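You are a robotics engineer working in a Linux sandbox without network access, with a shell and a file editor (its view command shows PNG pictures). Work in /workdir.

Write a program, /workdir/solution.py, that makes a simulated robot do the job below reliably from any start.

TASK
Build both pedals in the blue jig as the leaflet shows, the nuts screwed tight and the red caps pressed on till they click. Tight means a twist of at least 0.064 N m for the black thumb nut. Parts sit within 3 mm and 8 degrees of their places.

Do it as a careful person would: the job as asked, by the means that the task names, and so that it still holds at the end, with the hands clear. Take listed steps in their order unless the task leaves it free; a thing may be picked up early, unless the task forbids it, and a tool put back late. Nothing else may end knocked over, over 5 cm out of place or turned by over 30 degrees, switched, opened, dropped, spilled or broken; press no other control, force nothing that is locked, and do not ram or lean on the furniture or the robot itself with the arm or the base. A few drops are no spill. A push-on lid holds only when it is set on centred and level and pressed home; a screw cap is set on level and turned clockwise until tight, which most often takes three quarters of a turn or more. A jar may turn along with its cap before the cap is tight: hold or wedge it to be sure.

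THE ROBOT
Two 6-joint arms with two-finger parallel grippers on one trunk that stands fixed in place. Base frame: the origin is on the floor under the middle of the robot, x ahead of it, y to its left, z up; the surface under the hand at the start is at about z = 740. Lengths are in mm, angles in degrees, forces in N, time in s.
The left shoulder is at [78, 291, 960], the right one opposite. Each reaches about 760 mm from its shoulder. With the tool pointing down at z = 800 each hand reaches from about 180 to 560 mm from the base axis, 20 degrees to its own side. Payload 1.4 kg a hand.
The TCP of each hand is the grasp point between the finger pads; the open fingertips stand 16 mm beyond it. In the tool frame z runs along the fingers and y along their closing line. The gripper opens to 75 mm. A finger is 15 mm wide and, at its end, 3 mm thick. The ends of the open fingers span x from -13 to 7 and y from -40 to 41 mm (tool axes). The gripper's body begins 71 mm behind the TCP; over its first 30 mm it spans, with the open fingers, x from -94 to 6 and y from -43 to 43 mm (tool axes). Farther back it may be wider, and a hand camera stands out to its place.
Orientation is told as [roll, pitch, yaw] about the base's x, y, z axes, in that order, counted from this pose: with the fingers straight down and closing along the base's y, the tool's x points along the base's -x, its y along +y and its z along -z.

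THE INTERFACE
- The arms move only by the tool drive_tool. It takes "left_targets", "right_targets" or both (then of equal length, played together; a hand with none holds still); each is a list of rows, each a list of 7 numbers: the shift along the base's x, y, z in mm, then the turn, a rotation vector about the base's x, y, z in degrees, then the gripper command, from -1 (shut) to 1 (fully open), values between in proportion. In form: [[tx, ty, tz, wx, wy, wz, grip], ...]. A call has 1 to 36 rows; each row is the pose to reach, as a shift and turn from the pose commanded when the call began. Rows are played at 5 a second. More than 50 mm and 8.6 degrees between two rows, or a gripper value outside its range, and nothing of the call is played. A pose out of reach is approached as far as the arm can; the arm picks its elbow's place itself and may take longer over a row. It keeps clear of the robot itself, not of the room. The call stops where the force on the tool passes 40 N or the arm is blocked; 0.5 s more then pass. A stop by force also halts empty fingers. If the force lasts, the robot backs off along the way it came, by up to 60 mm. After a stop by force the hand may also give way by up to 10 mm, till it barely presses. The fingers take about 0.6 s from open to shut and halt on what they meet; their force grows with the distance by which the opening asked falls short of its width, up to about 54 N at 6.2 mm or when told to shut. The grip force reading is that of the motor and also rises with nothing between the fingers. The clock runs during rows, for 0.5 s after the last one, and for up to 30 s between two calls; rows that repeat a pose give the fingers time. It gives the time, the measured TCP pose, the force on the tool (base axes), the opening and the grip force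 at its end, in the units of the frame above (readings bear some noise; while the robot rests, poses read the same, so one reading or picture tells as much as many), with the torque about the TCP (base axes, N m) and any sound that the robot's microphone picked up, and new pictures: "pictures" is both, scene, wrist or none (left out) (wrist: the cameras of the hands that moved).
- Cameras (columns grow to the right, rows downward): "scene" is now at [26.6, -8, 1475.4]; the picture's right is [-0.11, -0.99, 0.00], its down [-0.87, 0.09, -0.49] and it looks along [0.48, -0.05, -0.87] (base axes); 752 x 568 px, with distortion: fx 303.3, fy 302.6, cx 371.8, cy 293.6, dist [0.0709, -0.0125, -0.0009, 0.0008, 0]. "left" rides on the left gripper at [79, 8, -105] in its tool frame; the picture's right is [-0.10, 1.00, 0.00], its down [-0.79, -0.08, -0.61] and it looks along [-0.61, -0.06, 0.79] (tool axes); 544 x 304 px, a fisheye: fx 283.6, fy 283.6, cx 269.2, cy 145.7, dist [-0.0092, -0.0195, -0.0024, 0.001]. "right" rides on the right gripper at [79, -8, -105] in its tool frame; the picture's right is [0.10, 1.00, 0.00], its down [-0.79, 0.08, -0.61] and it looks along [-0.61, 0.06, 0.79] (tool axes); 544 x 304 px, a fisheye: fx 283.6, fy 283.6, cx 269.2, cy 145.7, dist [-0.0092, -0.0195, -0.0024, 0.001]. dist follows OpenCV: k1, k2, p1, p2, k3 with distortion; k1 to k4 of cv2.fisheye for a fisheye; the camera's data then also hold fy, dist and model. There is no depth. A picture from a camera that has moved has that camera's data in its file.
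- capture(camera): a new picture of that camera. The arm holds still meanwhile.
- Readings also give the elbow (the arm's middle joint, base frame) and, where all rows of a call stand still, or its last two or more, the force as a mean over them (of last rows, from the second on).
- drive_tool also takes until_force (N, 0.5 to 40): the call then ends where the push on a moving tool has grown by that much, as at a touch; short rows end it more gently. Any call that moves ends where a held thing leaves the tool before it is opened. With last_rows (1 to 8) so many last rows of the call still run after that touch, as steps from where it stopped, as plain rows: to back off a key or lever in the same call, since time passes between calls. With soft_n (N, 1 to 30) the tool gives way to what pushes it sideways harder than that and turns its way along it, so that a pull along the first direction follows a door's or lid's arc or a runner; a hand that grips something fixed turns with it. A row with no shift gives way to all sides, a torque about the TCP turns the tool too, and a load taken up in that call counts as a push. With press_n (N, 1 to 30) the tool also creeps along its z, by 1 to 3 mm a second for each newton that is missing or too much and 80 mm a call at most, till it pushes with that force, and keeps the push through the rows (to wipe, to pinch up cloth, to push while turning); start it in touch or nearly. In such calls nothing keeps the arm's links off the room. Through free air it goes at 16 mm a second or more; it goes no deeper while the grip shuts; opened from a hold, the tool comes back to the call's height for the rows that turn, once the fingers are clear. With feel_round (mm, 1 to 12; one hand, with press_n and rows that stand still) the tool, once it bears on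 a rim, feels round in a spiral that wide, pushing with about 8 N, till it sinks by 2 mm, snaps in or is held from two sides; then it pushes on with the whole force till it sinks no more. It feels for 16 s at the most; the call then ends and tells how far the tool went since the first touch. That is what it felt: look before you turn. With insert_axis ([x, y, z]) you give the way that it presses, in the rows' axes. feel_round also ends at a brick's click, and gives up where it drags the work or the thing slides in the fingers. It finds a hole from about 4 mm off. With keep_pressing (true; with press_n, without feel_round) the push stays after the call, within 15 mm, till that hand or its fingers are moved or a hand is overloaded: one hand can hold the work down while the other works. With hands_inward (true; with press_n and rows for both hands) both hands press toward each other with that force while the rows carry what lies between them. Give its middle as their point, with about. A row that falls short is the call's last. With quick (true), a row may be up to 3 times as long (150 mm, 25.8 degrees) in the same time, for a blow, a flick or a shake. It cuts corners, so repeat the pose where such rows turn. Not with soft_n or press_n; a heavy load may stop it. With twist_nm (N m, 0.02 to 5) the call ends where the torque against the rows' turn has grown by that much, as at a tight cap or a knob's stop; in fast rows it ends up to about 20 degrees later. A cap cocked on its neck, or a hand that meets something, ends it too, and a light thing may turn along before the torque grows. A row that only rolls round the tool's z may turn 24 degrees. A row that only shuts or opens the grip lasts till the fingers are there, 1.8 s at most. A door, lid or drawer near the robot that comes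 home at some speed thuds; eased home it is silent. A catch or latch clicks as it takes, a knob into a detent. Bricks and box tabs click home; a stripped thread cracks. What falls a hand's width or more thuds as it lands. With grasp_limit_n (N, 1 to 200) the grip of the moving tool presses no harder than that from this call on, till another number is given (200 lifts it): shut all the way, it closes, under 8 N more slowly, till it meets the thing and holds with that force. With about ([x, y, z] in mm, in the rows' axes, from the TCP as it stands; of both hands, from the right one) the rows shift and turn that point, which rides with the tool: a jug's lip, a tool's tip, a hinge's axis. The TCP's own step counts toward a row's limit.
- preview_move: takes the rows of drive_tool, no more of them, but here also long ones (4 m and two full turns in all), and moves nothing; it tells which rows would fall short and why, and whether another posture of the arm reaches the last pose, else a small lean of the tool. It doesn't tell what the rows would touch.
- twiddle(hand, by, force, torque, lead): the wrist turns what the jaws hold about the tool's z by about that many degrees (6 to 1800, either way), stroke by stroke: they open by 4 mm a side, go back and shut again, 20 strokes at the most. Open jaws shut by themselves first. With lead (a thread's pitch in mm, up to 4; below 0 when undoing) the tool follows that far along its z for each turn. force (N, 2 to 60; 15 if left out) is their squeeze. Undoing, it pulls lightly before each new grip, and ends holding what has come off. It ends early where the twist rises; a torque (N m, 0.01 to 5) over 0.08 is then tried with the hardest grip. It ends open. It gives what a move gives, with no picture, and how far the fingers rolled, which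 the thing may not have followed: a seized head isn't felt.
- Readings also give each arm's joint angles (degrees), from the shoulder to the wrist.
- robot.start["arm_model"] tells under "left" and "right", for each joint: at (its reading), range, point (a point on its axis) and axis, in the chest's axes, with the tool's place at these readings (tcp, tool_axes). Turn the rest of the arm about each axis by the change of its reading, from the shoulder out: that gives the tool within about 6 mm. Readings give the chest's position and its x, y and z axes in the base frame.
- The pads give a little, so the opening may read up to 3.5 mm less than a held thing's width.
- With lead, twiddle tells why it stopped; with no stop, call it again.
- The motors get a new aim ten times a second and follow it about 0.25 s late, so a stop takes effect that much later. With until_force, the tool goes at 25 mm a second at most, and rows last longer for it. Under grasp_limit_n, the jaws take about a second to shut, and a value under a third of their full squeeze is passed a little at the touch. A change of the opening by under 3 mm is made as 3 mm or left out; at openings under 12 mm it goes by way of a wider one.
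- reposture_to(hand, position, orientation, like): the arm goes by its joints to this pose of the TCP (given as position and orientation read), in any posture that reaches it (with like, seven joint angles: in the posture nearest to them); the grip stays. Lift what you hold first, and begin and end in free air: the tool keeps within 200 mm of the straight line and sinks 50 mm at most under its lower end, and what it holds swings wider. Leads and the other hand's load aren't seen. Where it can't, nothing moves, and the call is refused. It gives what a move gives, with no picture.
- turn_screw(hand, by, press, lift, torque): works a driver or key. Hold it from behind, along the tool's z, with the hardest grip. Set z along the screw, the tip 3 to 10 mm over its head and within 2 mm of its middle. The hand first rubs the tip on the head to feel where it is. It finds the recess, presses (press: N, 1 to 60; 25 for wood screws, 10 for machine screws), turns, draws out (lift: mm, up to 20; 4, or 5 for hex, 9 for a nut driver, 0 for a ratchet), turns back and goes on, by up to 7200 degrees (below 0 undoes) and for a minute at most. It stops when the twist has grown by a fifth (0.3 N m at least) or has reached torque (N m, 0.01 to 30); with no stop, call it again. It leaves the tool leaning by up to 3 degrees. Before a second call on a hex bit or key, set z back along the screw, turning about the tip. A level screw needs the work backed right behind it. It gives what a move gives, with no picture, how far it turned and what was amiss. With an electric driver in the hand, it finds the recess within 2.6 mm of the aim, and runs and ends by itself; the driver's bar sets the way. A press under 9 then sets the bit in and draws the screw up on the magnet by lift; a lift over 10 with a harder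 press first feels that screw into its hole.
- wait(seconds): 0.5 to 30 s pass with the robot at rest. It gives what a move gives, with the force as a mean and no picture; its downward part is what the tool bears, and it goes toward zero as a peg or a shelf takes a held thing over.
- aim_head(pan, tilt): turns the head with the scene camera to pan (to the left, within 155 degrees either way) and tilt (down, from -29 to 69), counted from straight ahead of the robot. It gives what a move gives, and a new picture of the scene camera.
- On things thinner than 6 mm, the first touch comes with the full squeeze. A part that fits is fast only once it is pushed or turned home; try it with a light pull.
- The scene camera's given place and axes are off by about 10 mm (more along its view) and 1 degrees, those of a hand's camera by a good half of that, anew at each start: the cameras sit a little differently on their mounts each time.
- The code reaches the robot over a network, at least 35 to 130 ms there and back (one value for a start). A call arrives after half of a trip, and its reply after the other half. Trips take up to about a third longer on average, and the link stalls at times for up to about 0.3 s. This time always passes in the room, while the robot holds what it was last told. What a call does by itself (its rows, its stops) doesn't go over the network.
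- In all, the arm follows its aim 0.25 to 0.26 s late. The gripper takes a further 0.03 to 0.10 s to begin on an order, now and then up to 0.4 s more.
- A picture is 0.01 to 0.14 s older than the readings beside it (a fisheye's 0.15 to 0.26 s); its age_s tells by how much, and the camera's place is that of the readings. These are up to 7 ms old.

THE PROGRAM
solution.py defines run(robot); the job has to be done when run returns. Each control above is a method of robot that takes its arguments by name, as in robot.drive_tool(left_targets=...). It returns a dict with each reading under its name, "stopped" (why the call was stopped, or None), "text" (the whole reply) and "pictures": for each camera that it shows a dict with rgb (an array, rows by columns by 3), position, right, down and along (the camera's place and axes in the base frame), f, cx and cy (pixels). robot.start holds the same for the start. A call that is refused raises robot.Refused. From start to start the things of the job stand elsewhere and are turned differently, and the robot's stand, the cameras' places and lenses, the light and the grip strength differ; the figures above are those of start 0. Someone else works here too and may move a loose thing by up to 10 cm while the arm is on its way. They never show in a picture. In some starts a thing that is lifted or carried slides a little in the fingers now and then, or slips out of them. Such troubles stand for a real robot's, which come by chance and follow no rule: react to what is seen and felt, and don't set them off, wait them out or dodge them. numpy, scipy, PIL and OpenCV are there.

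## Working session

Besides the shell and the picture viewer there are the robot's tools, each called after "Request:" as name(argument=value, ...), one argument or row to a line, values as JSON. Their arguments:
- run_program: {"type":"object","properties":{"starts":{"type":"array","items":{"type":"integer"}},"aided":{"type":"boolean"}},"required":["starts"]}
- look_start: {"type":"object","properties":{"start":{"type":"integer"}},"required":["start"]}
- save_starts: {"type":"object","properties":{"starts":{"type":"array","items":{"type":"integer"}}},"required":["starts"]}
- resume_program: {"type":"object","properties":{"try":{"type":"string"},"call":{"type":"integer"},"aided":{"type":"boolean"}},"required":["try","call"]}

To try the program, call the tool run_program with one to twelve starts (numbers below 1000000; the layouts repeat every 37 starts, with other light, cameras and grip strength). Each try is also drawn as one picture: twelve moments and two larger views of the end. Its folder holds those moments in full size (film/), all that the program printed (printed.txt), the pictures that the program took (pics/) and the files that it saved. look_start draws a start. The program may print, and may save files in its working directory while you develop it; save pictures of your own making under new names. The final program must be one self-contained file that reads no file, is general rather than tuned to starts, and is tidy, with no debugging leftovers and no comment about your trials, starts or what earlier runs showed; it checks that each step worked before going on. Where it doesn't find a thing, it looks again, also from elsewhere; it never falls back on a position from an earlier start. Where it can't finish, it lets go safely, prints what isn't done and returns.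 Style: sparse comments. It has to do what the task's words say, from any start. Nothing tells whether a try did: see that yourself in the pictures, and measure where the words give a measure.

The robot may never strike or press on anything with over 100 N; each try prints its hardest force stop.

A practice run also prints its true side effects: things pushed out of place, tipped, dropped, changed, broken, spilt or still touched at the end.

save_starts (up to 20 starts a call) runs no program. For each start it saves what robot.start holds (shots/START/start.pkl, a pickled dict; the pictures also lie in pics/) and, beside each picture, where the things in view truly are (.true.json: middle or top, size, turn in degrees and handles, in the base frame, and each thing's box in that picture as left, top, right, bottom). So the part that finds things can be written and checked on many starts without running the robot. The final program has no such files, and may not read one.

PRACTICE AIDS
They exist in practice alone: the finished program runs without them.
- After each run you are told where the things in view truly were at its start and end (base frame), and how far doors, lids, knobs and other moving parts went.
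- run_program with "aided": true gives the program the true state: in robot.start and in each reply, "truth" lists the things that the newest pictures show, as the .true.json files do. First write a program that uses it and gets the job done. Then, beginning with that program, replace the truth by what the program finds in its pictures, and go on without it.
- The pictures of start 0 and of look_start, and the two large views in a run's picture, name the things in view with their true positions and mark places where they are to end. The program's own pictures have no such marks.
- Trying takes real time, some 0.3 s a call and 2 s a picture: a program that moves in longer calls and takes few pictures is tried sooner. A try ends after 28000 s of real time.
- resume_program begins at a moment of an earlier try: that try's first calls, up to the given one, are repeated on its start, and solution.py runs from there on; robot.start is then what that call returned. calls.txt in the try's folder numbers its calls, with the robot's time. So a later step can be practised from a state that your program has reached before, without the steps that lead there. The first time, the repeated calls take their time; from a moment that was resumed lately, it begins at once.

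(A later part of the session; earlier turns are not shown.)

View /workdir/pics/a.png

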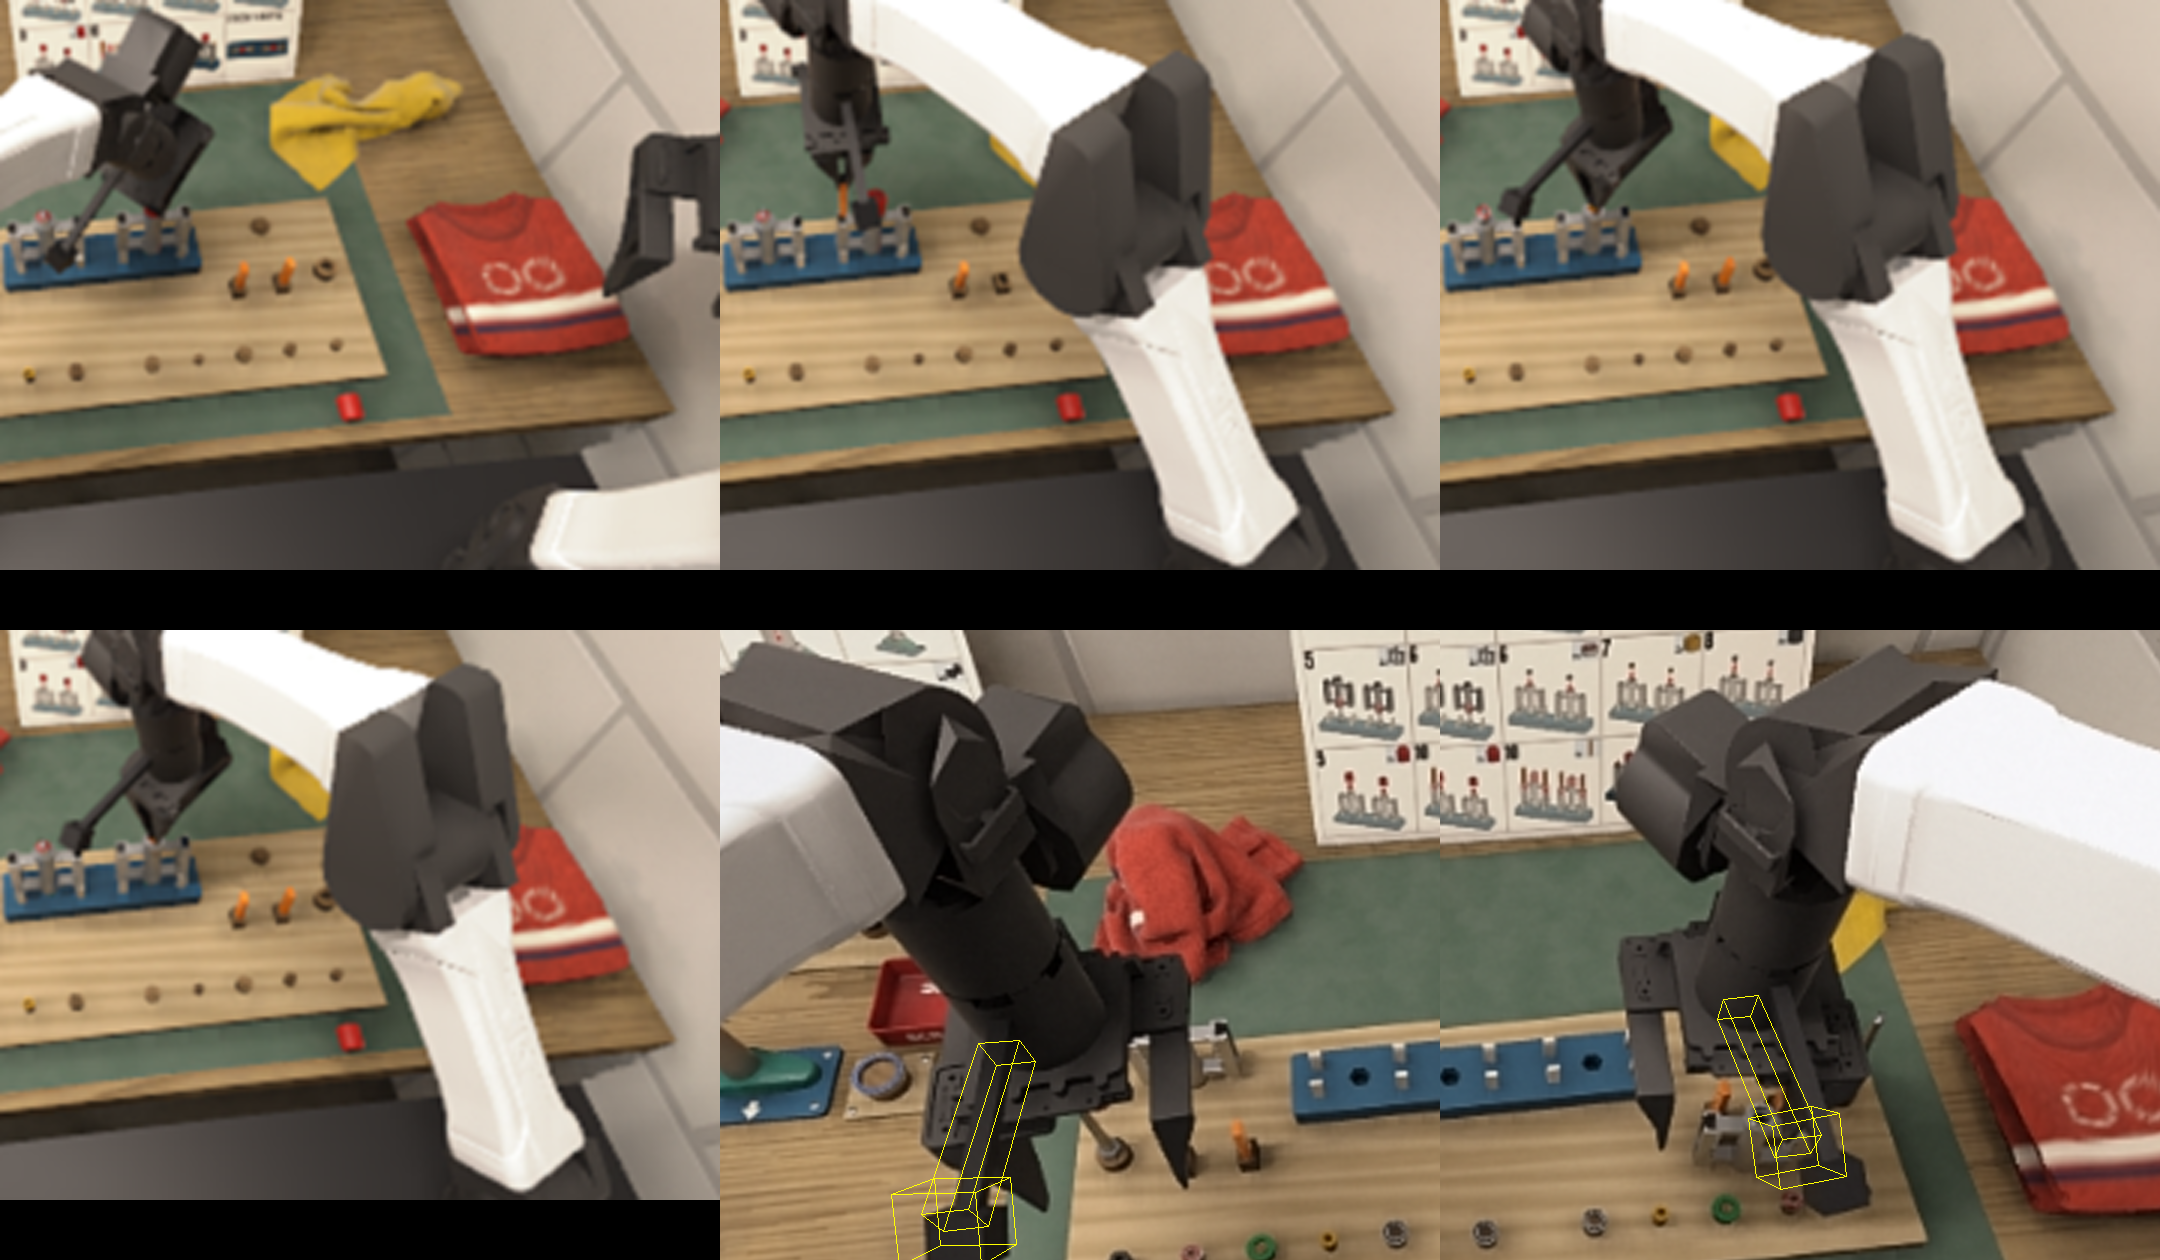

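```bash
cd /workdir; ls; wc -l src/*.py dev/*.py; cat src/a_geometry.py src/b_model.py
```

```text
__pycache__
bak
dev
mk.sh
mont.py
o1.txt
o2.txt
pics
runs
shots
solution.py
src
start0
sv.py
t1.py
t2.py
t3.py
t4.py
t5.py
tab.py
tab2.py
v.py
   241 src/a_geometry.py
   118 src/b_model.py
   309 src/c_vision.py
   217 src/d_arm.py
   212 src/e_plan.py
    77 src/f_cell.py
   155 src/g_find.py
    98 src/h_work.py
    52 dev/ba.py
    29 dev/base.py
    25 dev/colstat.py
    53 dev/dims.py
    27 dev/errm.py
    93 dev/fingerba.py
    65 dev/geo.py
    58 dev/hooks.py
    54 dev/lib.py
    75 dev/model0.py
    18 dev/resid.py
    16 dev/small.py
    65 dev/x1.py
    24 dev/x2.py
    51 dev/x3.py
    27 dev/x3b.py
  2159 total
import itertools

import cv2
import numpy as np
from scipy.spatial import ConvexHull

X, Y, Z = np.eye(3)


def unit(v):
    return v / (np.linalg.norm(v, axis=-1, keepdims=True) + 1e-12)


def rot(w):
    return cv2.Rodrigues(np.asarray(w, float))[0]


def rotvec(R):
    w = np.array([R[2, 1] - R[1, 2], R[0, 2] - R[2, 0], R[1, 0] - R[0, 1]]) / 2
    s, c = np.linalg.norm(w), (np.trace(R) - 1) / 2
    if c < -0.99:
        return cv2.Rodrigues(np.ascontiguousarray(R))[0].ravel()
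    return w if s < 1e-9 else w * np.arctan2(s, c) / s


def turn(axis, degrees):
    return rot(np.asarray(axis, float) * np.radians(degrees))


def angle(a, b):
    return float(np.degrees(np.arccos(np.clip(unit(a) @ unit(b), -1, 1))))


def wrap(degrees, period=360):
    return (degrees + period / 2) % period - period / 2


def swing(a, b):
    """The shortest rotation that takes direction a to direction b."""
    return turn(unit(np.cross(a, b)), angle(a, b))


def square(R):
    u, _, v = np.linalg.svd(R)
    return u @ v


def spread(shift, degrees):
    """Covariance of a pose from standard deviations in mm and degrees."""
    return np.diag(np.r_[np.broadcast_to(shift, 3), np.radians(np.broadcast_to(degrees, 3))] ** 2)


def lever(r):
    """Maps a small motion (shift, turn) about one point to that about a point r away."""
    A = np.eye(6)
    A[:3, 3:] = [[0, r[2], -r[1]], [-r[2], 0, r[0]], [r[1], -r[0], 0]]
    return A


def hinged(r, shift, degrees):
    """Covariance of a pose that turns about a point r away from its origin."""
    return lever(-r) @ spread(shift, degrees) @ lever(-r).T


def both(R):
    return np.kron(np.eye(2), R)


class Pose:
    def __init__(self, p=(0, 0, 0), R=None):
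        self.p = np.array(p, float)
        self.R = np.eye(3) if R is None else R

    def __matmul__(self, other):
        if isinstance(other, Pose):
            return Pose(self.p + self.R @ other.p, self.R @ other.R)
        return np.asarray(other, float) @ self.R.T + self.p

    def inv(self):
        return Pose(-self.p @ self.R, self.R.T)

    def local(self, points):
        return (points - self.p) @ self.R

    def moved(self, x):
        return Pose(self.p + x[:3], rot(x[3:]) @ self.R)

    def shifted(self, d):
        return Pose(self.p + d, self.R)

    def turned(self, R, about):
        return Pose(about + R @ (self.p - about), R @ self.R)

    def minus(self, other):
        return np.r_[self.p - other.p, rotvec(self.R @ other.R.T)]

    @property
    def axis(self):
        return self.R[:, 2]

    @property
    def yaw(self):
        return float(np.degrees(np.arctan2(self.R[1, 0] - self.R[0, 1], self.R[0, 0] + self.R[1, 1])))


class Block:
    """A convex solid, given by its corners."""

    def __init__(self, corners, stuff, seen=True):
        self.corners = np.array(corners, float)
        self.stuff, self.seen = stuff, seen
        hull = ConvexHull(self.corners)
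        eq = hull.equations
        self.planes = eq[np.unique(np.round(eq, 4) + 0.0, axis=0, return_index=True)[1]]
        edges = {}
        for i, (face, around) in enumerate(zip(hull.simplices, hull.neighbors)):
            for k, j in enumerate(around):
                if eq[i, :3] @ eq[j, :3] < 0.9999:
                    edges[tuple(sorted(np.delete(face, k)))] = (eq[i], eq[j])
        order = sorted(edges)
        self.ends = self.corners[np.array(order)]
        self.sides = np.array([edges[e] for e in order])
        self.centre = (self.corners.min(0) + self.corners.max(0)) / 2
        self.radius = np.linalg.norm(self.corners - self.centre, axis=1).max()
        self.outlines = {}

    def outline(self, eye, step):
        if step not in self.outlines:
            span = self.ends[:, 1] - self.ends[:, 0]
            count = np.maximum(1, np.linalg.norm(span, axis=1) / step + 0.13).astype(int)
            edge = np.repeat(np.arange(len(count)), count)
            t = np.concatenate([(np.arange(n) + 0.5) / n for n in count])
            self.outlines[step] = self.ends[edge, 0] + span[edge] * t[:, None], unit(span)[edge], edge
        points, tangents, edge = self.outlines[step]
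        return points, tangents, ((self.sides @ np.r_[eye, 1]).max(1) > 0)[edge]

    def cast(self, eye, rays):
        slope = rays @ self.planes[:, :3].T
        slope[np.abs(slope) < 1e-12] = 1e-12
        t = -(self.planes @ np.r_[eye, 1]) / slope
        entry = np.where(slope < 0, t, -np.inf)
        face, near = entry.argmax(1), entry.max(1)
        near[(near > np.where(slope > 0, t, np.inf).min(1)) | (near < 0)] = np.inf
        return near, self.planes[face, :3], np.full(len(rays), self.stuff)

    def distance(self, points):
        out = points @ self.planes[:, :3].T + self.planes[:, 3]
        if len(self.planes) == 6:
            return np.where(out.max(1) > 0, np.linalg.norm(np.maximum(out, 0), axis=1), out.max(1))
        return out.max(1)

    def skin(self, step):
        return self.outline(self.centre, step)[0]


def box(x, y, z, stuff, seen=True):
    return Block([(a, b, c) for a in x for b in y for c in z], stuff, seen)


def prism(polygon, z, stuff):
    return Block([(a, b, c) for a, b in polygon for c in z], stuff)


def hexagon(flats, x=0.0, y=0.0):
    a = np.radians(np.arange(30, 390, 60))
    return np.c_[np.cos(a), np.sin(a)] * flats / np.sqrt(3) + (x, y)


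class Turned:
    """A solid of revolution about z. Its profile runs (r, z[, stuff]) from the bottom outward, up and back in."""

    def __init__(self, profile, stuff, at=(0, 0), seen=True):
        self.at = np.array([at[0], at[1], 0.0])
        self.seen = seen
        self.stuffs = np.array([p[2] if len(p) > 2 else stuff for p in profile[:-1]])
        self.profile = np.array([p[:2] for p in profile], float)
        (self.r0, self.z0), (self.r1, self.z1) = self.profile[:-1].T, self.profile[1:].T
        self.normal = unit(np.c_[self.z1 - self.z0, self.r0 - self.r1])
        self.flat = np.abs(self.z1 - self.z0) < 1e-9
        self.slope = (self.r1 - self.r0) / np.where(self.flat, 1, self.z1 - self.z0)
        self.low, self.high = self.profile[:, 1].min(), self.profile[:, 1].max()
        self.width = self.profile[:, 0].max()
        self.centre = self.at + Z * (self.low + self.high) / 2
        self.radius = np.hypot(self.width, (self.high - self.low) / 2)
        self.outlines = {}

    def outline(self, eye, step):
        if step not in self.outlines:
            rims = self.profile[:-1] if (self.profile[0] == self.profile[-1]).all() else self.profile
            points, tangents = [], []
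            for r, z in rims[rims[:, 0] > 0]:
                a = np.linspace(0, 2 * np.pi, 4 * max(2, int(1.6 * r / step + 0.37)), endpoint=False)
                points.append(np.c_[r * np.cos(a), r * np.sin(a), 0 * a + z])
                tangents.append(np.c_[-np.sin(a), np.cos(a), 0 * a])
            count = np.where(self.flat | (self.z1 < self.z0), 0, (self.z1 - self.z0) / step + 0.63).astype(int)
            k = np.repeat(np.arange(len(count)), count)
            t = np.concatenate([(np.arange(n) + 0.5) / max(n, 1) for n in count])
            self.outlines[step] = np.vstack(points), np.vstack(tangents), k, t
        points, tangents, k, t = self.outlines[step]
        e = eye - self.at
        z = self.z0[k] + t * (self.z1 - self.z0)[k]
        r = self.r0[k] + t * (self.r1 - self.r0)[k]
        c = (r + self.slope[k] * (e[2] - z)) / (np.hypot(e[0], e[1]) + 1e-9)
        half = np.arccos(np.clip(c, -1, 1))
        a = np.arctan2(e[1], e[0]) + np.r_[half, -half]
        r, z, s = np.tile(r, 2), np.tile(z, 2), np.tile(self.slope[k], 2)
        valid = np.r_[np.ones(len(points), bool), np.tile(np.abs(c) < 1, 2)]
        points = np.vstack([points, np.c_[r * np.cos(a), r * np.sin(a), z]])
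        tangents = np.vstack([tangents, unit(np.c_[s * np.cos(a), s * np.sin(a), 1 + 0 * a])])
        return points + self.at, tangents, valid

    def cast(self, eye, rays):
        e = eye - self.at
        dx, dy, dz = rays.T[:, :, None]
        r_eye = self.r0 + self.slope * (e[2] - self.z0)
        a = dx * dx + dy * dy - (self.slope * dz) ** 2 + 1e-12
        b = e[0] * dx + e[1] * dy - r_eye * self.slope * dz
        disc = b * b - a * (e[0] ** 2 + e[1] ** 2 - r_eye ** 2)
        t = (-b - np.sign(self.z1 - self.z0) * np.sqrt(np.maximum(disc, 0))) / a
        t = np.where(self.flat, (self.z0 - e[2]) / (dz + 1e-12), t)
        x, y, z = e[0] + t * dx, e[1] + t * dy, e[2] + t * dz
        r = np.hypot(x, y)
        inside = np.where(self.flat, (r - self.r0) * (r - self.r1) <= 0,
                          (disc > 0) & ((z - self.z0) * (z - self.z1) <= 0))
        t = np.where(inside & (t > 0), t, np.inf)
        k, i = t.argmin(1), np.arange(len(rays))
        radial = self.normal[k, 0] / (r[i, k] + 1e-9)
        return t[i, k], np.c_[x[i, k] * radial, y[i, k] * radial, self.normal[k, 1]], self.stuffs[k]

    def distance(self, points):
        q = points - self.at
        r, z = np.hypot(q[:, 0], q[:, 1])[:, None], q[:, 2:]
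        dr, dz = self.r1 - self.r0, self.z1 - self.z0
        t = np.clip(((r - self.r0) * dr + (z - self.z0) * dz) / (dr * dr + dz * dz), 0, 1)
        gap = np.hypot(r - self.r0 - t * dr, z - self.z0 - t * dz).min(1)
        crossed = ((self.z0 > z) != (self.z1 > z)) & (self.r0 + self.slope * (z - self.z0) > r)
        return np.where(crossed.sum(1) % 2 == 1, -gap, gap)

    def skin(self, step):
        sides = [self.outline(self.centre + 1e4 * d, step) for d in (X, Y)]
        return np.vstack([p[ok] for p, _, ok in sides])


# Shapes, in mm. The board's frame starts on its top, in the middle of the row of rings; x points to the jig.
(OTHER, WOOD, MAT, BLUE, SOCKET, WHITE, STAND, GREEN, BRASS, STEEL, MIRROR, ALLOY, DARK, RED, AMBER, BLACK, ROSE,
 MAROON, FINGER) = range(19)
COLOURS = np.array([  # lit from above, and on an upright face
    [(120, 120, 120), (120, 120, 120)],
    [(195, 165, 118), (95, 78, 48)],
    [(102, 120, 95), (70, 84, 64)],
    [(58, 95, 118), (50, 64, 66)],
    [(12, 25, 33), (12, 25, 33)],
    [(225, 218, 195), (135, 126, 110)],
    [(140, 108, 68), (58, 39, 19)],
    [(36, 105, 52), (22, 62, 32)],
    [(190, 145, 45), (125, 82, 17)],
    [(135, 128, 115), (112, 96, 72)],
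    [(95, 92, 86), (72, 66, 56)],
    [(150, 145, 132), (108, 98, 80)],
    [(35, 32, 28), (35, 32, 28)],
    [(190, 44, 36), (155, 33, 26)],
    [(255, 175, 90), (180, 95, 28)],
    [(72, 67, 58), (26, 21, 15)],
    [(170, 45, 45), (170, 45, 45)],
    [(55, 10, 8), (55, 10, 8)],
    [(45, 42, 38), (38, 34, 29)]], float)

TABLE_HEIGHT = 740.0
THICKNESS = 12.0
BOARD_X, BOARD_Y = (-41.7, 216.5), (-314.0, 314.0)
JIG_X, JIG_TOP, SOCKET_Y = 149.8, 20.0, 64.0
STAND_TOP = 10.0
RINGS = {  # place in the row, radius, bore, height, radius of its stand
    'large bearing': (45, 10.6, 6.0, 7.0, 9.0),
    'bush': (100, 6.5, 3.7, 8.0, 5.6),
    'seal': (155, 11.5, 6.1, 4.0, 9.5),
    'small bearing': (210, 8.5, 3.65, 6.0, 7.0),
    'nut': (265, 8.1, 3.55, 11.0, 6.5)}
CHANNEL_Y = 36.9
POST = [(10.75, JIG_TOP), (16.9, JIG_TOP), (16.9, 42), (13.3, 42), (10.75, 37)]


def pillar(radius, top, at):
    return Turned([(0, 0), (radius, 0), (radius, top), (0, top)], STAND, at)


def board_solids():
    outline = [(JIG_X + a * (31.7 - u), b * (124.7 - v)) for a in (1, -1) for b in (1, -1) for u, v in ((0, 3), (3, 0))]
    solids = [box(BOARD_X, BOARD_Y, (-THICKNESS, 0), WOOD), box((-90, 370), (-365, 365), (-22, -11.2), MAT, False),
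              prism(outline, (0, JIG_TOP), BLUE)]
    for s in (1, -1):
        solids.append(prism(hexagon(17.4, JIG_X, s * SOCKET_Y), (JIG_TOP - 0.3, JIG_TOP + 0.02), SOCKET))
        solids += [Block([(JIG_X + a * x, s * SOCKET_Y + b * y, z) for x, z in POST for y in (32, 42)], WHITE)
                   for a in (1, -1) for b in (1, -1)]
        solids += [pillar(ring[4], STAND_TOP, (0, s * ring[0])) for ring in RINGS.values()]
        solids += [box((76.5, 99.5), (s * y - 8, s * y + 8), (0, 18.2), STAND) for y in (165, 220)]
        solids.append(pillar(13.9, 12.9, (102.9, s * 280)))
        solids.append(Turned([(0, 0), (12.8, 0), (12.8, 4), (9.7, 4), (9.7, 9.2), (0, 9.2)], STAND, (179.7, s * 214.8)))
    return solids


def ring_solids(kind, stuff, face=None):
    _, r, bore, h, _ = RINGS[kind]
    top = [(r - 1.3, h, face), (bore + 1.3, h)] if face else []
    return [Turned([(bore, 0), (r, 0), (r, h), *top, (bore, h), (bore, 0)], stuff)]


def body_solids():
    solids = [Turned([(10.8, 0), (12.9, 0), (12.9, 9.1), (10.1, 11.7), (10.1, 62.1), (12.9, 64.3), (12.9, 76), (10.4, 76),
                      (10.4, 80), (8.65, 80, DARK), (8.65, 74, DARK), (6.6, 74, DARK), (6.6, 7), (10.8, 7), (10.8, 0)], ALLOY)]
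    for s in (1, -1):
        solids += [box((-6.55, 6.55), (s * 10, s * 30.1), z, ALLOY) for z in ((6.8, 12.5), (57.1, 63.1))]
        solids.append(box((-9.65, 9.65), (s * 30.1, s * 33.1), (4, 65.8), ALLOY))
        for a in (1, -1):
            solids.append(box((a * 7.3, a * 9.65), (s * 33.1, s * 40.7), (4, 65.8), ALLOY))
            solids.append(box((a * 5.1, a * 9.65), (s * 40.7, s * 43.15), (4, 65.8), ALLOY))
    return solids + [box((-7.3, 7.3), (s * 33.1, s * 40.7), (14, 65.7), DARK, False) for s in (1, -1)]


SHAPES = {
    'spindle': [prism(hexagon(17.1), (11.3, 20), MIRROR),
                Turned([(0, 0), (6.5, 0), (6.5, 11.3), (0, 11.3)], MIRROR),
                Turned([(0, 20), (5.85, 20), (5.85, 32), (5, 34), (3.5, 94), (3.5, 111), (3, 111), (3, 120), (0, 120)], MIRROR)],
    'seal': ring_solids('seal', GREEN),
    'large bearing': ring_solids('large bearing', STEEL, DARK),
    'body': body_solids(),
    'small bearing': ring_solids('small bearing', STEEL, ROSE),
    'bush': ring_solids('bush', BRASS),
    'nut': ring_solids('nut', BLACK),
    'cap': [Turned([(0, 25, MAROON), (10.8, 25, MAROON), (10.8, 0), (13, 0), (13, 22), (10, 27), (0, 27)], RED)],
    'reflector': [box((-6.85, 6.85), (-3.3, 3.3), (0, 59.7), AMBER)]}

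HOMES = ([(kind, (0, s * ring[0], STAND_TOP)) for kind, ring in RINGS.items() for s in (1, -1)]
         + [('reflector', (88, s * y, 0)) for y in (165, 220) for s in (1, -1)]
         + [('spindle', (102.9, s * 280, 2)) for s in (1, -1)])


def finger_blocks(gap, slack=0.0):
    tip = [(6.3, 0, 14), (6.3, 2.8, 14), (-5.7, -0.15, 14), (-5.7, 2.5, 14)]
    middle = [(6.4, 0, -13.2), (6.4, 7.55, -13.2), (-29.4, 0.6, -13.2), (-29.4, 2.5 + 4 * slack, -13.2)]
    root = [(6.6, 0, -45.2), (6.6, 20.7, -45.2), (-58.9, 2.9, -45.2), (-58.9, 4.5 + 14 * slack, -45.2)]
    blocks = []
    for s in (1, -1):
        blocks += [Block((np.array(corners) + Y * gap / 2) * (1, s, 1), FINGER) for corners in (tip + middle, middle + root)]
        blocks.append(box((-90, 6.6 + slack), (s * gap / 2, s * (gap / 2 + 24 + slack)), (-61 - 9 * slack, -45.2), FINGER, False))
    return blocks


def finger_solids(gap):
    return finger_blocks(gap) + [box((-94, 6.5), (gap / 2 - 36, gap / 2 + 23), (-69, -57), FINGER, False),
                                 box((-94, 4), (-43, 43), (-101, -70), FINGER, False)]


def hand_solids(gap, lens):
    """The room that a hand takes, in its tool frame."""
    camera = [lens @ (x, y, z) for x in (-16, 16) for y in (-15, 15) for z in (-26, 4)]
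    bar = [np.add(end, (0, y, z)) for end in ((0, 0, -110), lens @ (0, 0, -12)) for y in (-9, 9) for z in (-9, 9)]
    return finger_blocks(gap, 1) + [box((-95, 8), (-44, 44), (-101, -56), FINGER), box((-90, 0), (-45, 45), (-270, -101), FINGER),
                                    Block(camera, FINGER), Block(bar, FINGER)]
```

```bash
cd /workdir; cat src/c_vision.py
```

```text
class Thing:
    """A rigid set of solids. With a hand, its pose is told in that hand's tool frame, else in the board's."""

    def __init__(self, kind, solids, pose=None, cov=None):
        self.kind, self.solids = kind, solids
        self.pose = pose or Pose()
        self.rest, self.cov = self.pose, cov
        self.hand = None
        self.trusted = True
        self.skin = np.vstack([solid.skin(3 if solid.radius < 100 else 12) for solid in solids])

    def put(self, pose, cov, hand=None):
        """Pictures may then move the thing from this pose as far as `cov` allows."""
        self.pose = self.rest = pose
        self.cov, self.hand = cov, hand


class View:
    """A picture with its lens. The camera sits at `mount` on a carrier (tool or head) that stands at `pose`."""

    def __init__(self, picture, pose, mount=None, cov=None, hand=None):
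        self.rgb = picture['rgb']
        self.f = np.array([picture['f'], picture.get('fy', picture['f'])])
        self.c = np.array([picture['cx'], picture['cy']])
        self.dist = np.array(picture.get('dist', np.zeros(5)), float)
        self.fisheye = picture.get('model') == 'fisheye'
        self.pose, self.mount, self.cov, self.hand = pose, mount or Pose(), cov, hand
        self.image = self.rgb.astype(np.float32)
        self.light = (self.image / 255) ** GAMMA
        self.size = np.array(self.rgb.shape[1::-1])
        self.cast = np.zeros(3)
        self.riders = []
        self.slopes = {}

    @property
    def camera(self):
        return self.pose @ self.mount

    def pixels(self, q):
        d = self.dist
        if self.fisheye:
            r = np.hypot(q[..., 0], q[..., 1]) + 1e-9
            t = np.arctan2(r, q[..., 2])
            s = np.minimum(t * t, 2.0)
            t = t * (1 + s * (d[0] + s * (d[1] + s * (d[2] + s * d[3]))))
            return q[..., :2] * (t / r)[..., None] * self.f + self.c
        m = q[..., :2] / np.maximum(q[..., 2:], 1e-3)
        return self.bend(m) * self.f + self.c

    def bend(self, m):
        k1, k2, p1, p2, k3 = self.dist
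        x, y = m[..., 0], m[..., 1]
        s = np.minimum(x * x + y * y, 3.0)
        k = 1 + s * (k1 + s * (k2 + s * k3))
        return np.stack([x * k + 2 * p1 * x * y + p2 * (s + 2 * x * x),
                         y * k + 2 * p2 * x * y + p1 * (s + 2 * y * y)], -1)

    def project(self, points):
        return self.pixels(self.camera.local(np.asarray(points, float)))

    def rays(self, uv):
        m, d = (np.asarray(uv, float) - self.c) / self.f, self.dist
        if self.fisheye:
            t = seen = np.hypot(m[..., 0], m[..., 1]) + 1e-12
            for _ in range(8):
                s = np.minimum(t * t, 2.0)
                t = seen / (1 + s * (d[0] + s * (d[1] + s * (d[2] + s * d[3]))))
            q = np.concatenate([m * (np.sin(t) / seen)[..., None], np.cos(t)[..., None]], -1)
        else:
            flat = m
            for _ in range(8):
                flat = flat + m - self.bend(flat)
            q = unit(np.concatenate([flat, np.ones_like(flat[..., :1])], -1))
        return q @ self.camera.R.T

    def at_height(self, uv, z):
        eye, rays = self.camera.p, self.rays(uv)
        return eye + rays * ((z - eye[2]) / np.minimum(rays[..., 2], -1e-3))[..., None]

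    def inside(self, uv, margin=3):
        ok = ((uv > margin) & (uv < self.size - 1 - margin)).all(-1)
        return ok & (np.linalg.norm((uv - self.c) / self.f, axis=-1) < (0.97 if self.fisheye else 1.6))

    def place(self, thing):
        return self.pose @ thing.pose if thing.hand is not None and thing.hand is self.hand else where(thing)

    def gradients(self, blur):
        if blur not in self.slopes:
            soft = cv2.GaussianBlur(tint(self.image).astype(np.float32), (0, 0), blur)
            self.slopes[blur] = np.concatenate(np.gradient(soft, axis=(1, 0)), -1) * 2.5 * np.hypot(blur, 1)
        return self.slopes[blur]


def where(thing):
    return thing.pose if thing.hand is None else thing.hand.pose @ thing.pose


GAMMA = 2.2
OPPONENT = np.array([[0.3, 0.45, 0.25], [1.3, -1.3, 0], [0.65, 0.65, -1.3]])


def tint(rgb):
    """Brightness and two hues, on a log scale."""
    return np.log(rgb + 12.0) @ OPPONENT.T


def sample(image, uv):
    uv = np.asarray(uv, np.float32)
    flat = uv.reshape(-1, 2)
    x, y = np.clip(flat, 0, np.array(image.shape[1::-1]) - 1.001).T
    i, j = y.astype(int), x.astype(int)
    a, b = (x - j)[:, None], (y - i)[:, None]
    image = image.reshape(image.shape[0], image.shape[1], -1)
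    out = (image[i, j] * (1 - a) + image[i, j + 1] * a) * (1 - b) + (image[i + 1, j] * (1 - a) + image[i + 1, j + 1] * a) * b
    return out.reshape(uv.shape[:-1] + (-1,))


def trace(view, things, rays):
    """Depth, expected colour, stuff and owner of what each ray meets first."""
    eye = view.camera.p
    depth, up = np.full(len(rays), np.inf), np.zeros(len(rays))
    stuff, owner = np.zeros(len(rays), int), np.full(len(rays), -1)
    for n, thing in enumerate(things):
        pose = view.place(thing)
        e = pose.local(eye)
        for solid in thing.solids:
            to = pose.R @ (solid.centre - e)
            far = to @ to - solid.radius ** 2
            i = np.flatnonzero(rays @ to > np.sqrt(far)) if far > 0 else np.arange(len(rays))
            if len(i):
                t, normal, s = solid.cast(e, rays[i] @ pose.R)
                hit = t < depth[i]
                i = i[hit]
                depth[i], up[i], stuff[i], owner[i] = t[hit], normal[hit] @ pose.R[2], s[hit], n
    light = np.clip(up, 0, 1)[:, None]
    return depth, COLOURS[stuff, 0] * light + COLOURS[stuff, 1] * (1 - light), stuff, owner


class Edges:
    """The edges that a view should show: where, which way, and the colours expected on their two sides."""

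    FIELDS = 'owner solid index step local points uv normal first second sure'.split()

    def __init__(self, view, things, only=None, spacing=4.0, faint=0.2):
        camera, parts = view.camera, []
        for n, thing in enumerate(things):
            if not thing.trusted if only is None else thing not in only:
                continue
            pose = view.place(thing)
            eye = pose.local(camera.p)
            ahead = camera.axis @ pose.R
            for k, solid in enumerate(thing.solids):
                to = solid.centre - eye
                if solid.seen and to @ ahead > 0.35 * np.linalg.norm(to) - 1.4 * solid.radius:
                    reach = max(np.linalg.norm(to), 0.9 * solid.radius)
                    step = 1.5 ** np.round(np.log(spacing * reach / view.f[0]) / np.log(1.5))
                    step *= 2 if solid.radius > 100 else 1
                    local, tangents, ok = solid.outline(eye, step)
                    i = np.flatnonzero(ok)
                    parts.append((0 * i + n, 0 * i + k, i, 0 * i + step, local[i], pose @ local[i], tangents[i] @ pose.R.T))
        parts = parts or [(np.zeros(0, int),) * 4 + (np.zeros((0, 3)),) * 3]
        self.owner, self.solid, self.index, self.step, self.local, self.points, tangents = map(np.concatenate, zip(*parts))
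        self.uv = view.project(self.points)
        along = view.project(self.points + 0.1 * tangents) - self.uv
        self.normal = unit(along)[:, ::-1] * (1, -1)
        reach = np.linalg.norm(self.points - camera.p, axis=1)
        self.keep(view.inside(self.uv) & (np.linalg.norm(along, axis=1) * reach > 0.015 * view.f[0]))
        reach = np.linalg.norm(self.points - camera.p, axis=1)
        offsets = np.array([-1.6, -0.25, 0.25, 1.6])[:, None, None]
        rays = view.rays(self.uv + offsets * self.normal).reshape(-1, 3)
        depth, colour, stuff, owner = (a.reshape((4, -1) + a.shape[1:]) for a in trace(view, things, rays))
        colour = tint(colour)
        self.first, self.second = colour[0], colour[3]
        self.sure = ~np.isin(stuff[[0, 3]].T, (OTHER, MIRROR))
        slack = 1.0 + reach / view.f[0]
        visible = (depth[1:3].max(0) > reach - slack) & (depth[1:3].min(0) > reach - 4 * slack)
        visible &= (owner[1] == self.owner) | (owner[2] == self.owner)
        contrast = np.linalg.norm(colour[2] - colour[1], axis=1)
        clean = np.linalg.norm(colour[0] - colour[1], axis=1) + np.linalg.norm(colour[3] - colour[2], axis=1) < 0.6 * contrast
        self.keep(visible & clean & ((contrast > faint) | ~self.sure.all(1)) & self.sure.any(1))

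    def keep(self, mask):
        for name in self.FIELDS:
            if hasattr(self, name):
                setattr(self, name, getattr(self, name)[mask])

    def find(self, view, reach):
        """Looks across each edge; gives how far off it shows (px) and how well it matches (0 to 1)."""
        s = np.arange(-reach - 2.5, reach + 2.6, 0.5)
        line = self.uv[:, None] + s[:, None] * self.normal[:, None]
        aside = self.normal[:, None, ::-1] * (0.9, -0.9)
        rgb = (sample(view.image, line) + sample(view.image, line + aside) + sample(view.image, line - aside)) / 3
        colour = tint(rgb) - view.cast
        before, after = colour[:, :-8], colour[:, 8:]
        light = sum(sample(view.light, line + k * aside) for k in (-1, 0, 1)) / 3
        jump = after - before
        size = np.linalg.norm(jump, axis=2)
        expected = np.where(self.sure[:, 1:, None], self.second[:, None], after) - np.where(self.sure[:, :1, None], self.first[:, None], before)
        score = np.maximum(0, (unit(jump) * unit(expected)).sum(2)) ** 2 * size / (size + 0.3 * np.linalg.norm(expected, axis=2) + 0.06)
        for seen, wanted, sure in ((before, self.first, self.sure[:, :1]), (after, self.second, self.sure[:, 1:])):
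            miss = (((seen - wanted[:, None]) / (0.9, 0.4, 0.4)) ** 2).sum(2) / (1 + 0.25 * (expected ** 2).sum(2))
            score = score * np.where(sure, 1 / (1 + 0.5 * miss), 0.8)
        way = (light[:, 8:] - light[:, :-8]) / (light[:, 8:] + light[:, :-8] + 0.004)
        whole = ((light[:, 8:] - light[:, :-8]) * way).sum(2)
        rise = light[:, 3:] - light[:, :-3]
        rise = (rise[:, 1:] + rise[:, :-1]) / 2
        left, middle, right = ((rise[:, k:k + size.shape[1]] * way).sum(2) for k in (1, 2, 3))
        peak = (middle >= left) & (middle > right) & (middle > 0.25 * whole)
        s = s[4:-4]
        best = (score * peak * np.exp(-0.5 * (s / (0.9 * reach)) ** 2)).argmax(1)
        i = np.arange(len(best)), best
        fine = 0.25 * (left[i] - right[i]) / np.minimum(left[i] - 2 * middle[i] + right[i], -1e-6)
        return s[best] + np.clip(fine, -0.25, 0.25), (score * peak)[i]


def image_motion(view, edges, things, free):
    """How each edge point moves in the picture (2 x n) for small motions of the free views and things."""
    camera = view.camera
    q = camera.local(edges.points)
    slope = np.stack([view.pixels(q + 0.01 * d) - edges.uv for d in np.eye(3)], -1) * 100 @ camera.R.T
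    J = np.zeros((len(q), 2, 6 * len(free)))
    riding = np.array([t.hand is not None and t.hand is view.hand for t in things])[edges.owner]
    for k, item in enumerate(free):
        if item is view:
            i, sign, origin, axes = ~riding, -1, view.pose.p, np.eye(3)
        elif item in things:
            i, sign, origin = edges.owner == things.index(item), 1, view.place(item).p
            axes = view.place(item).R @ item.pose.R.T
        else:
            continue
        arm = (edges.points[i] - origin)[:, None]
        J[i, :, 6 * k:6 * k + 6] = sign * np.concatenate([slope[i] @ axes, np.cross(arm, slope[i]) @ axes], -1)
    return J


def search(view, things, item, only=None, bright=False, count=700):
    """Coarse placing of a view or a thing within its uncertainty, by trying many poses on a blurred picture."""
    edges = Edges(view, things, only, spacing=6, faint=0.35)
    if len(edges.uv) < 12:
        return
    rng = np.random.default_rng(1)
    edges.keep(rng.permutation(len(edges.uv))[:350])
    J = image_motion(view, edges, things, [item])
    known = edges.sure.all(1) | bright
    jump = edges.second - edges.first
    wanted = (edges.normal[:, :, None] * (unit(jump) / np.clip(0.6 * np.linalg.norm(jump, axis=1), 0.3, 0.8)[:, None])[:, None])
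    wanted = (wanted.reshape(-1, 6) * known[:, None]).astype(np.float32)
    information = np.linalg.inv(item.cov)
    mean, cov = np.zeros(6), item.cov
    size = np.sqrt(np.einsum('nia,ab,nib->n', J, cov, J).mean())
    for blur in [b for b in (8, 8, 5, 5, 3, 3, 2, 1.5) if b < max(size, 2.1)]:
        tries = mean + rng.standard_normal((count, 6)) @ np.linalg.cholesky(cov).T
        uv = np.clip(edges.uv + (tries @ J.reshape(-1, 6).T).reshape(count, -1, 2) + 0.5, 0, view.size - 1).astype(int)
        match = np.einsum('tnc,nc->tn', view.gradients(blur)[uv[..., 1], uv[..., 0]], wanted)
        score = np.clip(match, -0.3, 1).sum(1) / max(known.sum(), 20) - 0.002 * np.einsum('ta,ab,tb->t', tries, information, tries)
        elite = tries[np.argsort(-score)[:count // 20]]
        mean, cov = elite.mean(0), 1.3 * np.cov(elite.T) + 0.03 * cov
    item.pose = item.pose.moved(mean)


def fit(views, things, free, only=None, reaches=(6, 3, 2), start=None, noise=0.55):
    """Moves the free views and things till their edges lie on the pictures'. Gives each thing's share of edges found."""
    start = start or [item.pose for item in free]
    prior = np.zeros((6 * len(free),) * 2)
    for k, item in enumerate(free):
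        prior[6 * k:6 * k + 6, 6 * k:6 * k + 6] = np.linalg.inv(item.cov)
    for reach in reaches:
        rows, misses, weights, owners = [], [], [], []
        for view in views:
            scene = things + view.riders
            edges = Edges(view, scene, only)
            miss, weight = edges.find(view, reach)
            rows.append(np.einsum('ni,nia->na', edges.normal, image_motion(view, edges, scene, free)))
            misses.append(miss)
            weights.append(np.clip((weight - 0.08) / 0.35, 0, 1))
            owners += [scene[n] for n in edges.owner]
            view.edges, view.miss, view.weight = edges, miss, weights[-1]
        J, miss, weight = np.vstack(rows), np.concatenate(misses), np.concatenate(weights)
        offset = np.concatenate([item.pose.minus(first) for item, first in zip(free, start)] + [np.zeros(0)])
        x = np.zeros(len(offset))
        for scale in np.geomspace(reach, max(0.6, reach / 4), 6):
            w = weight / (1 + ((miss - J @ x) / scale) ** 2) ** 2 / noise ** 2
            information = prior + (J.T * w) @ J
            x = np.linalg.solve(information, J.T @ (w * miss) - prior @ offset)
        for k, item in enumerate(free):
            item.pose = item.pose.moved(x[6 * k:6 * k + 6])
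    cov = np.linalg.inv(information)
    for k, item in enumerate(free):
        item.fitted = cov[6 * k:6 * k + 6, 6 * k:6 * k + 6]
    found = np.minimum(1, 2 * weight) * (np.abs(miss - J @ x) < 1.0)
    tally = {}
    for thing, f in zip(owners, found):
        tally.setdefault(thing, []).append(f)
    for thing in things + [r for view in views for r in view.riders]:
        thing.shown = len(tally.get(thing, ()))
        thing.found = float(np.mean(tally.get(thing, 0.0)))
    return float(found.mean()) if len(found) else 0.0


def balance(view, things):
    """Finds the picture's colour cast from the wood of the board."""
    uv = np.stack(np.meshgrid(*(np.arange(8, n, 14.0) for n in view.size)), -1).reshape(-1, 2)
    _, colour, stuff, _ = trace(view, things + view.riders, view.rays(uv))
    wood = (stuff == WOOD) & view.inside(uv)
    if wood.sum() > 25:
        view.cast = np.median(tint(sample(view.image, uv[wood])) - tint(colour[wood]), 0)
    return wood.sum() > 25
```

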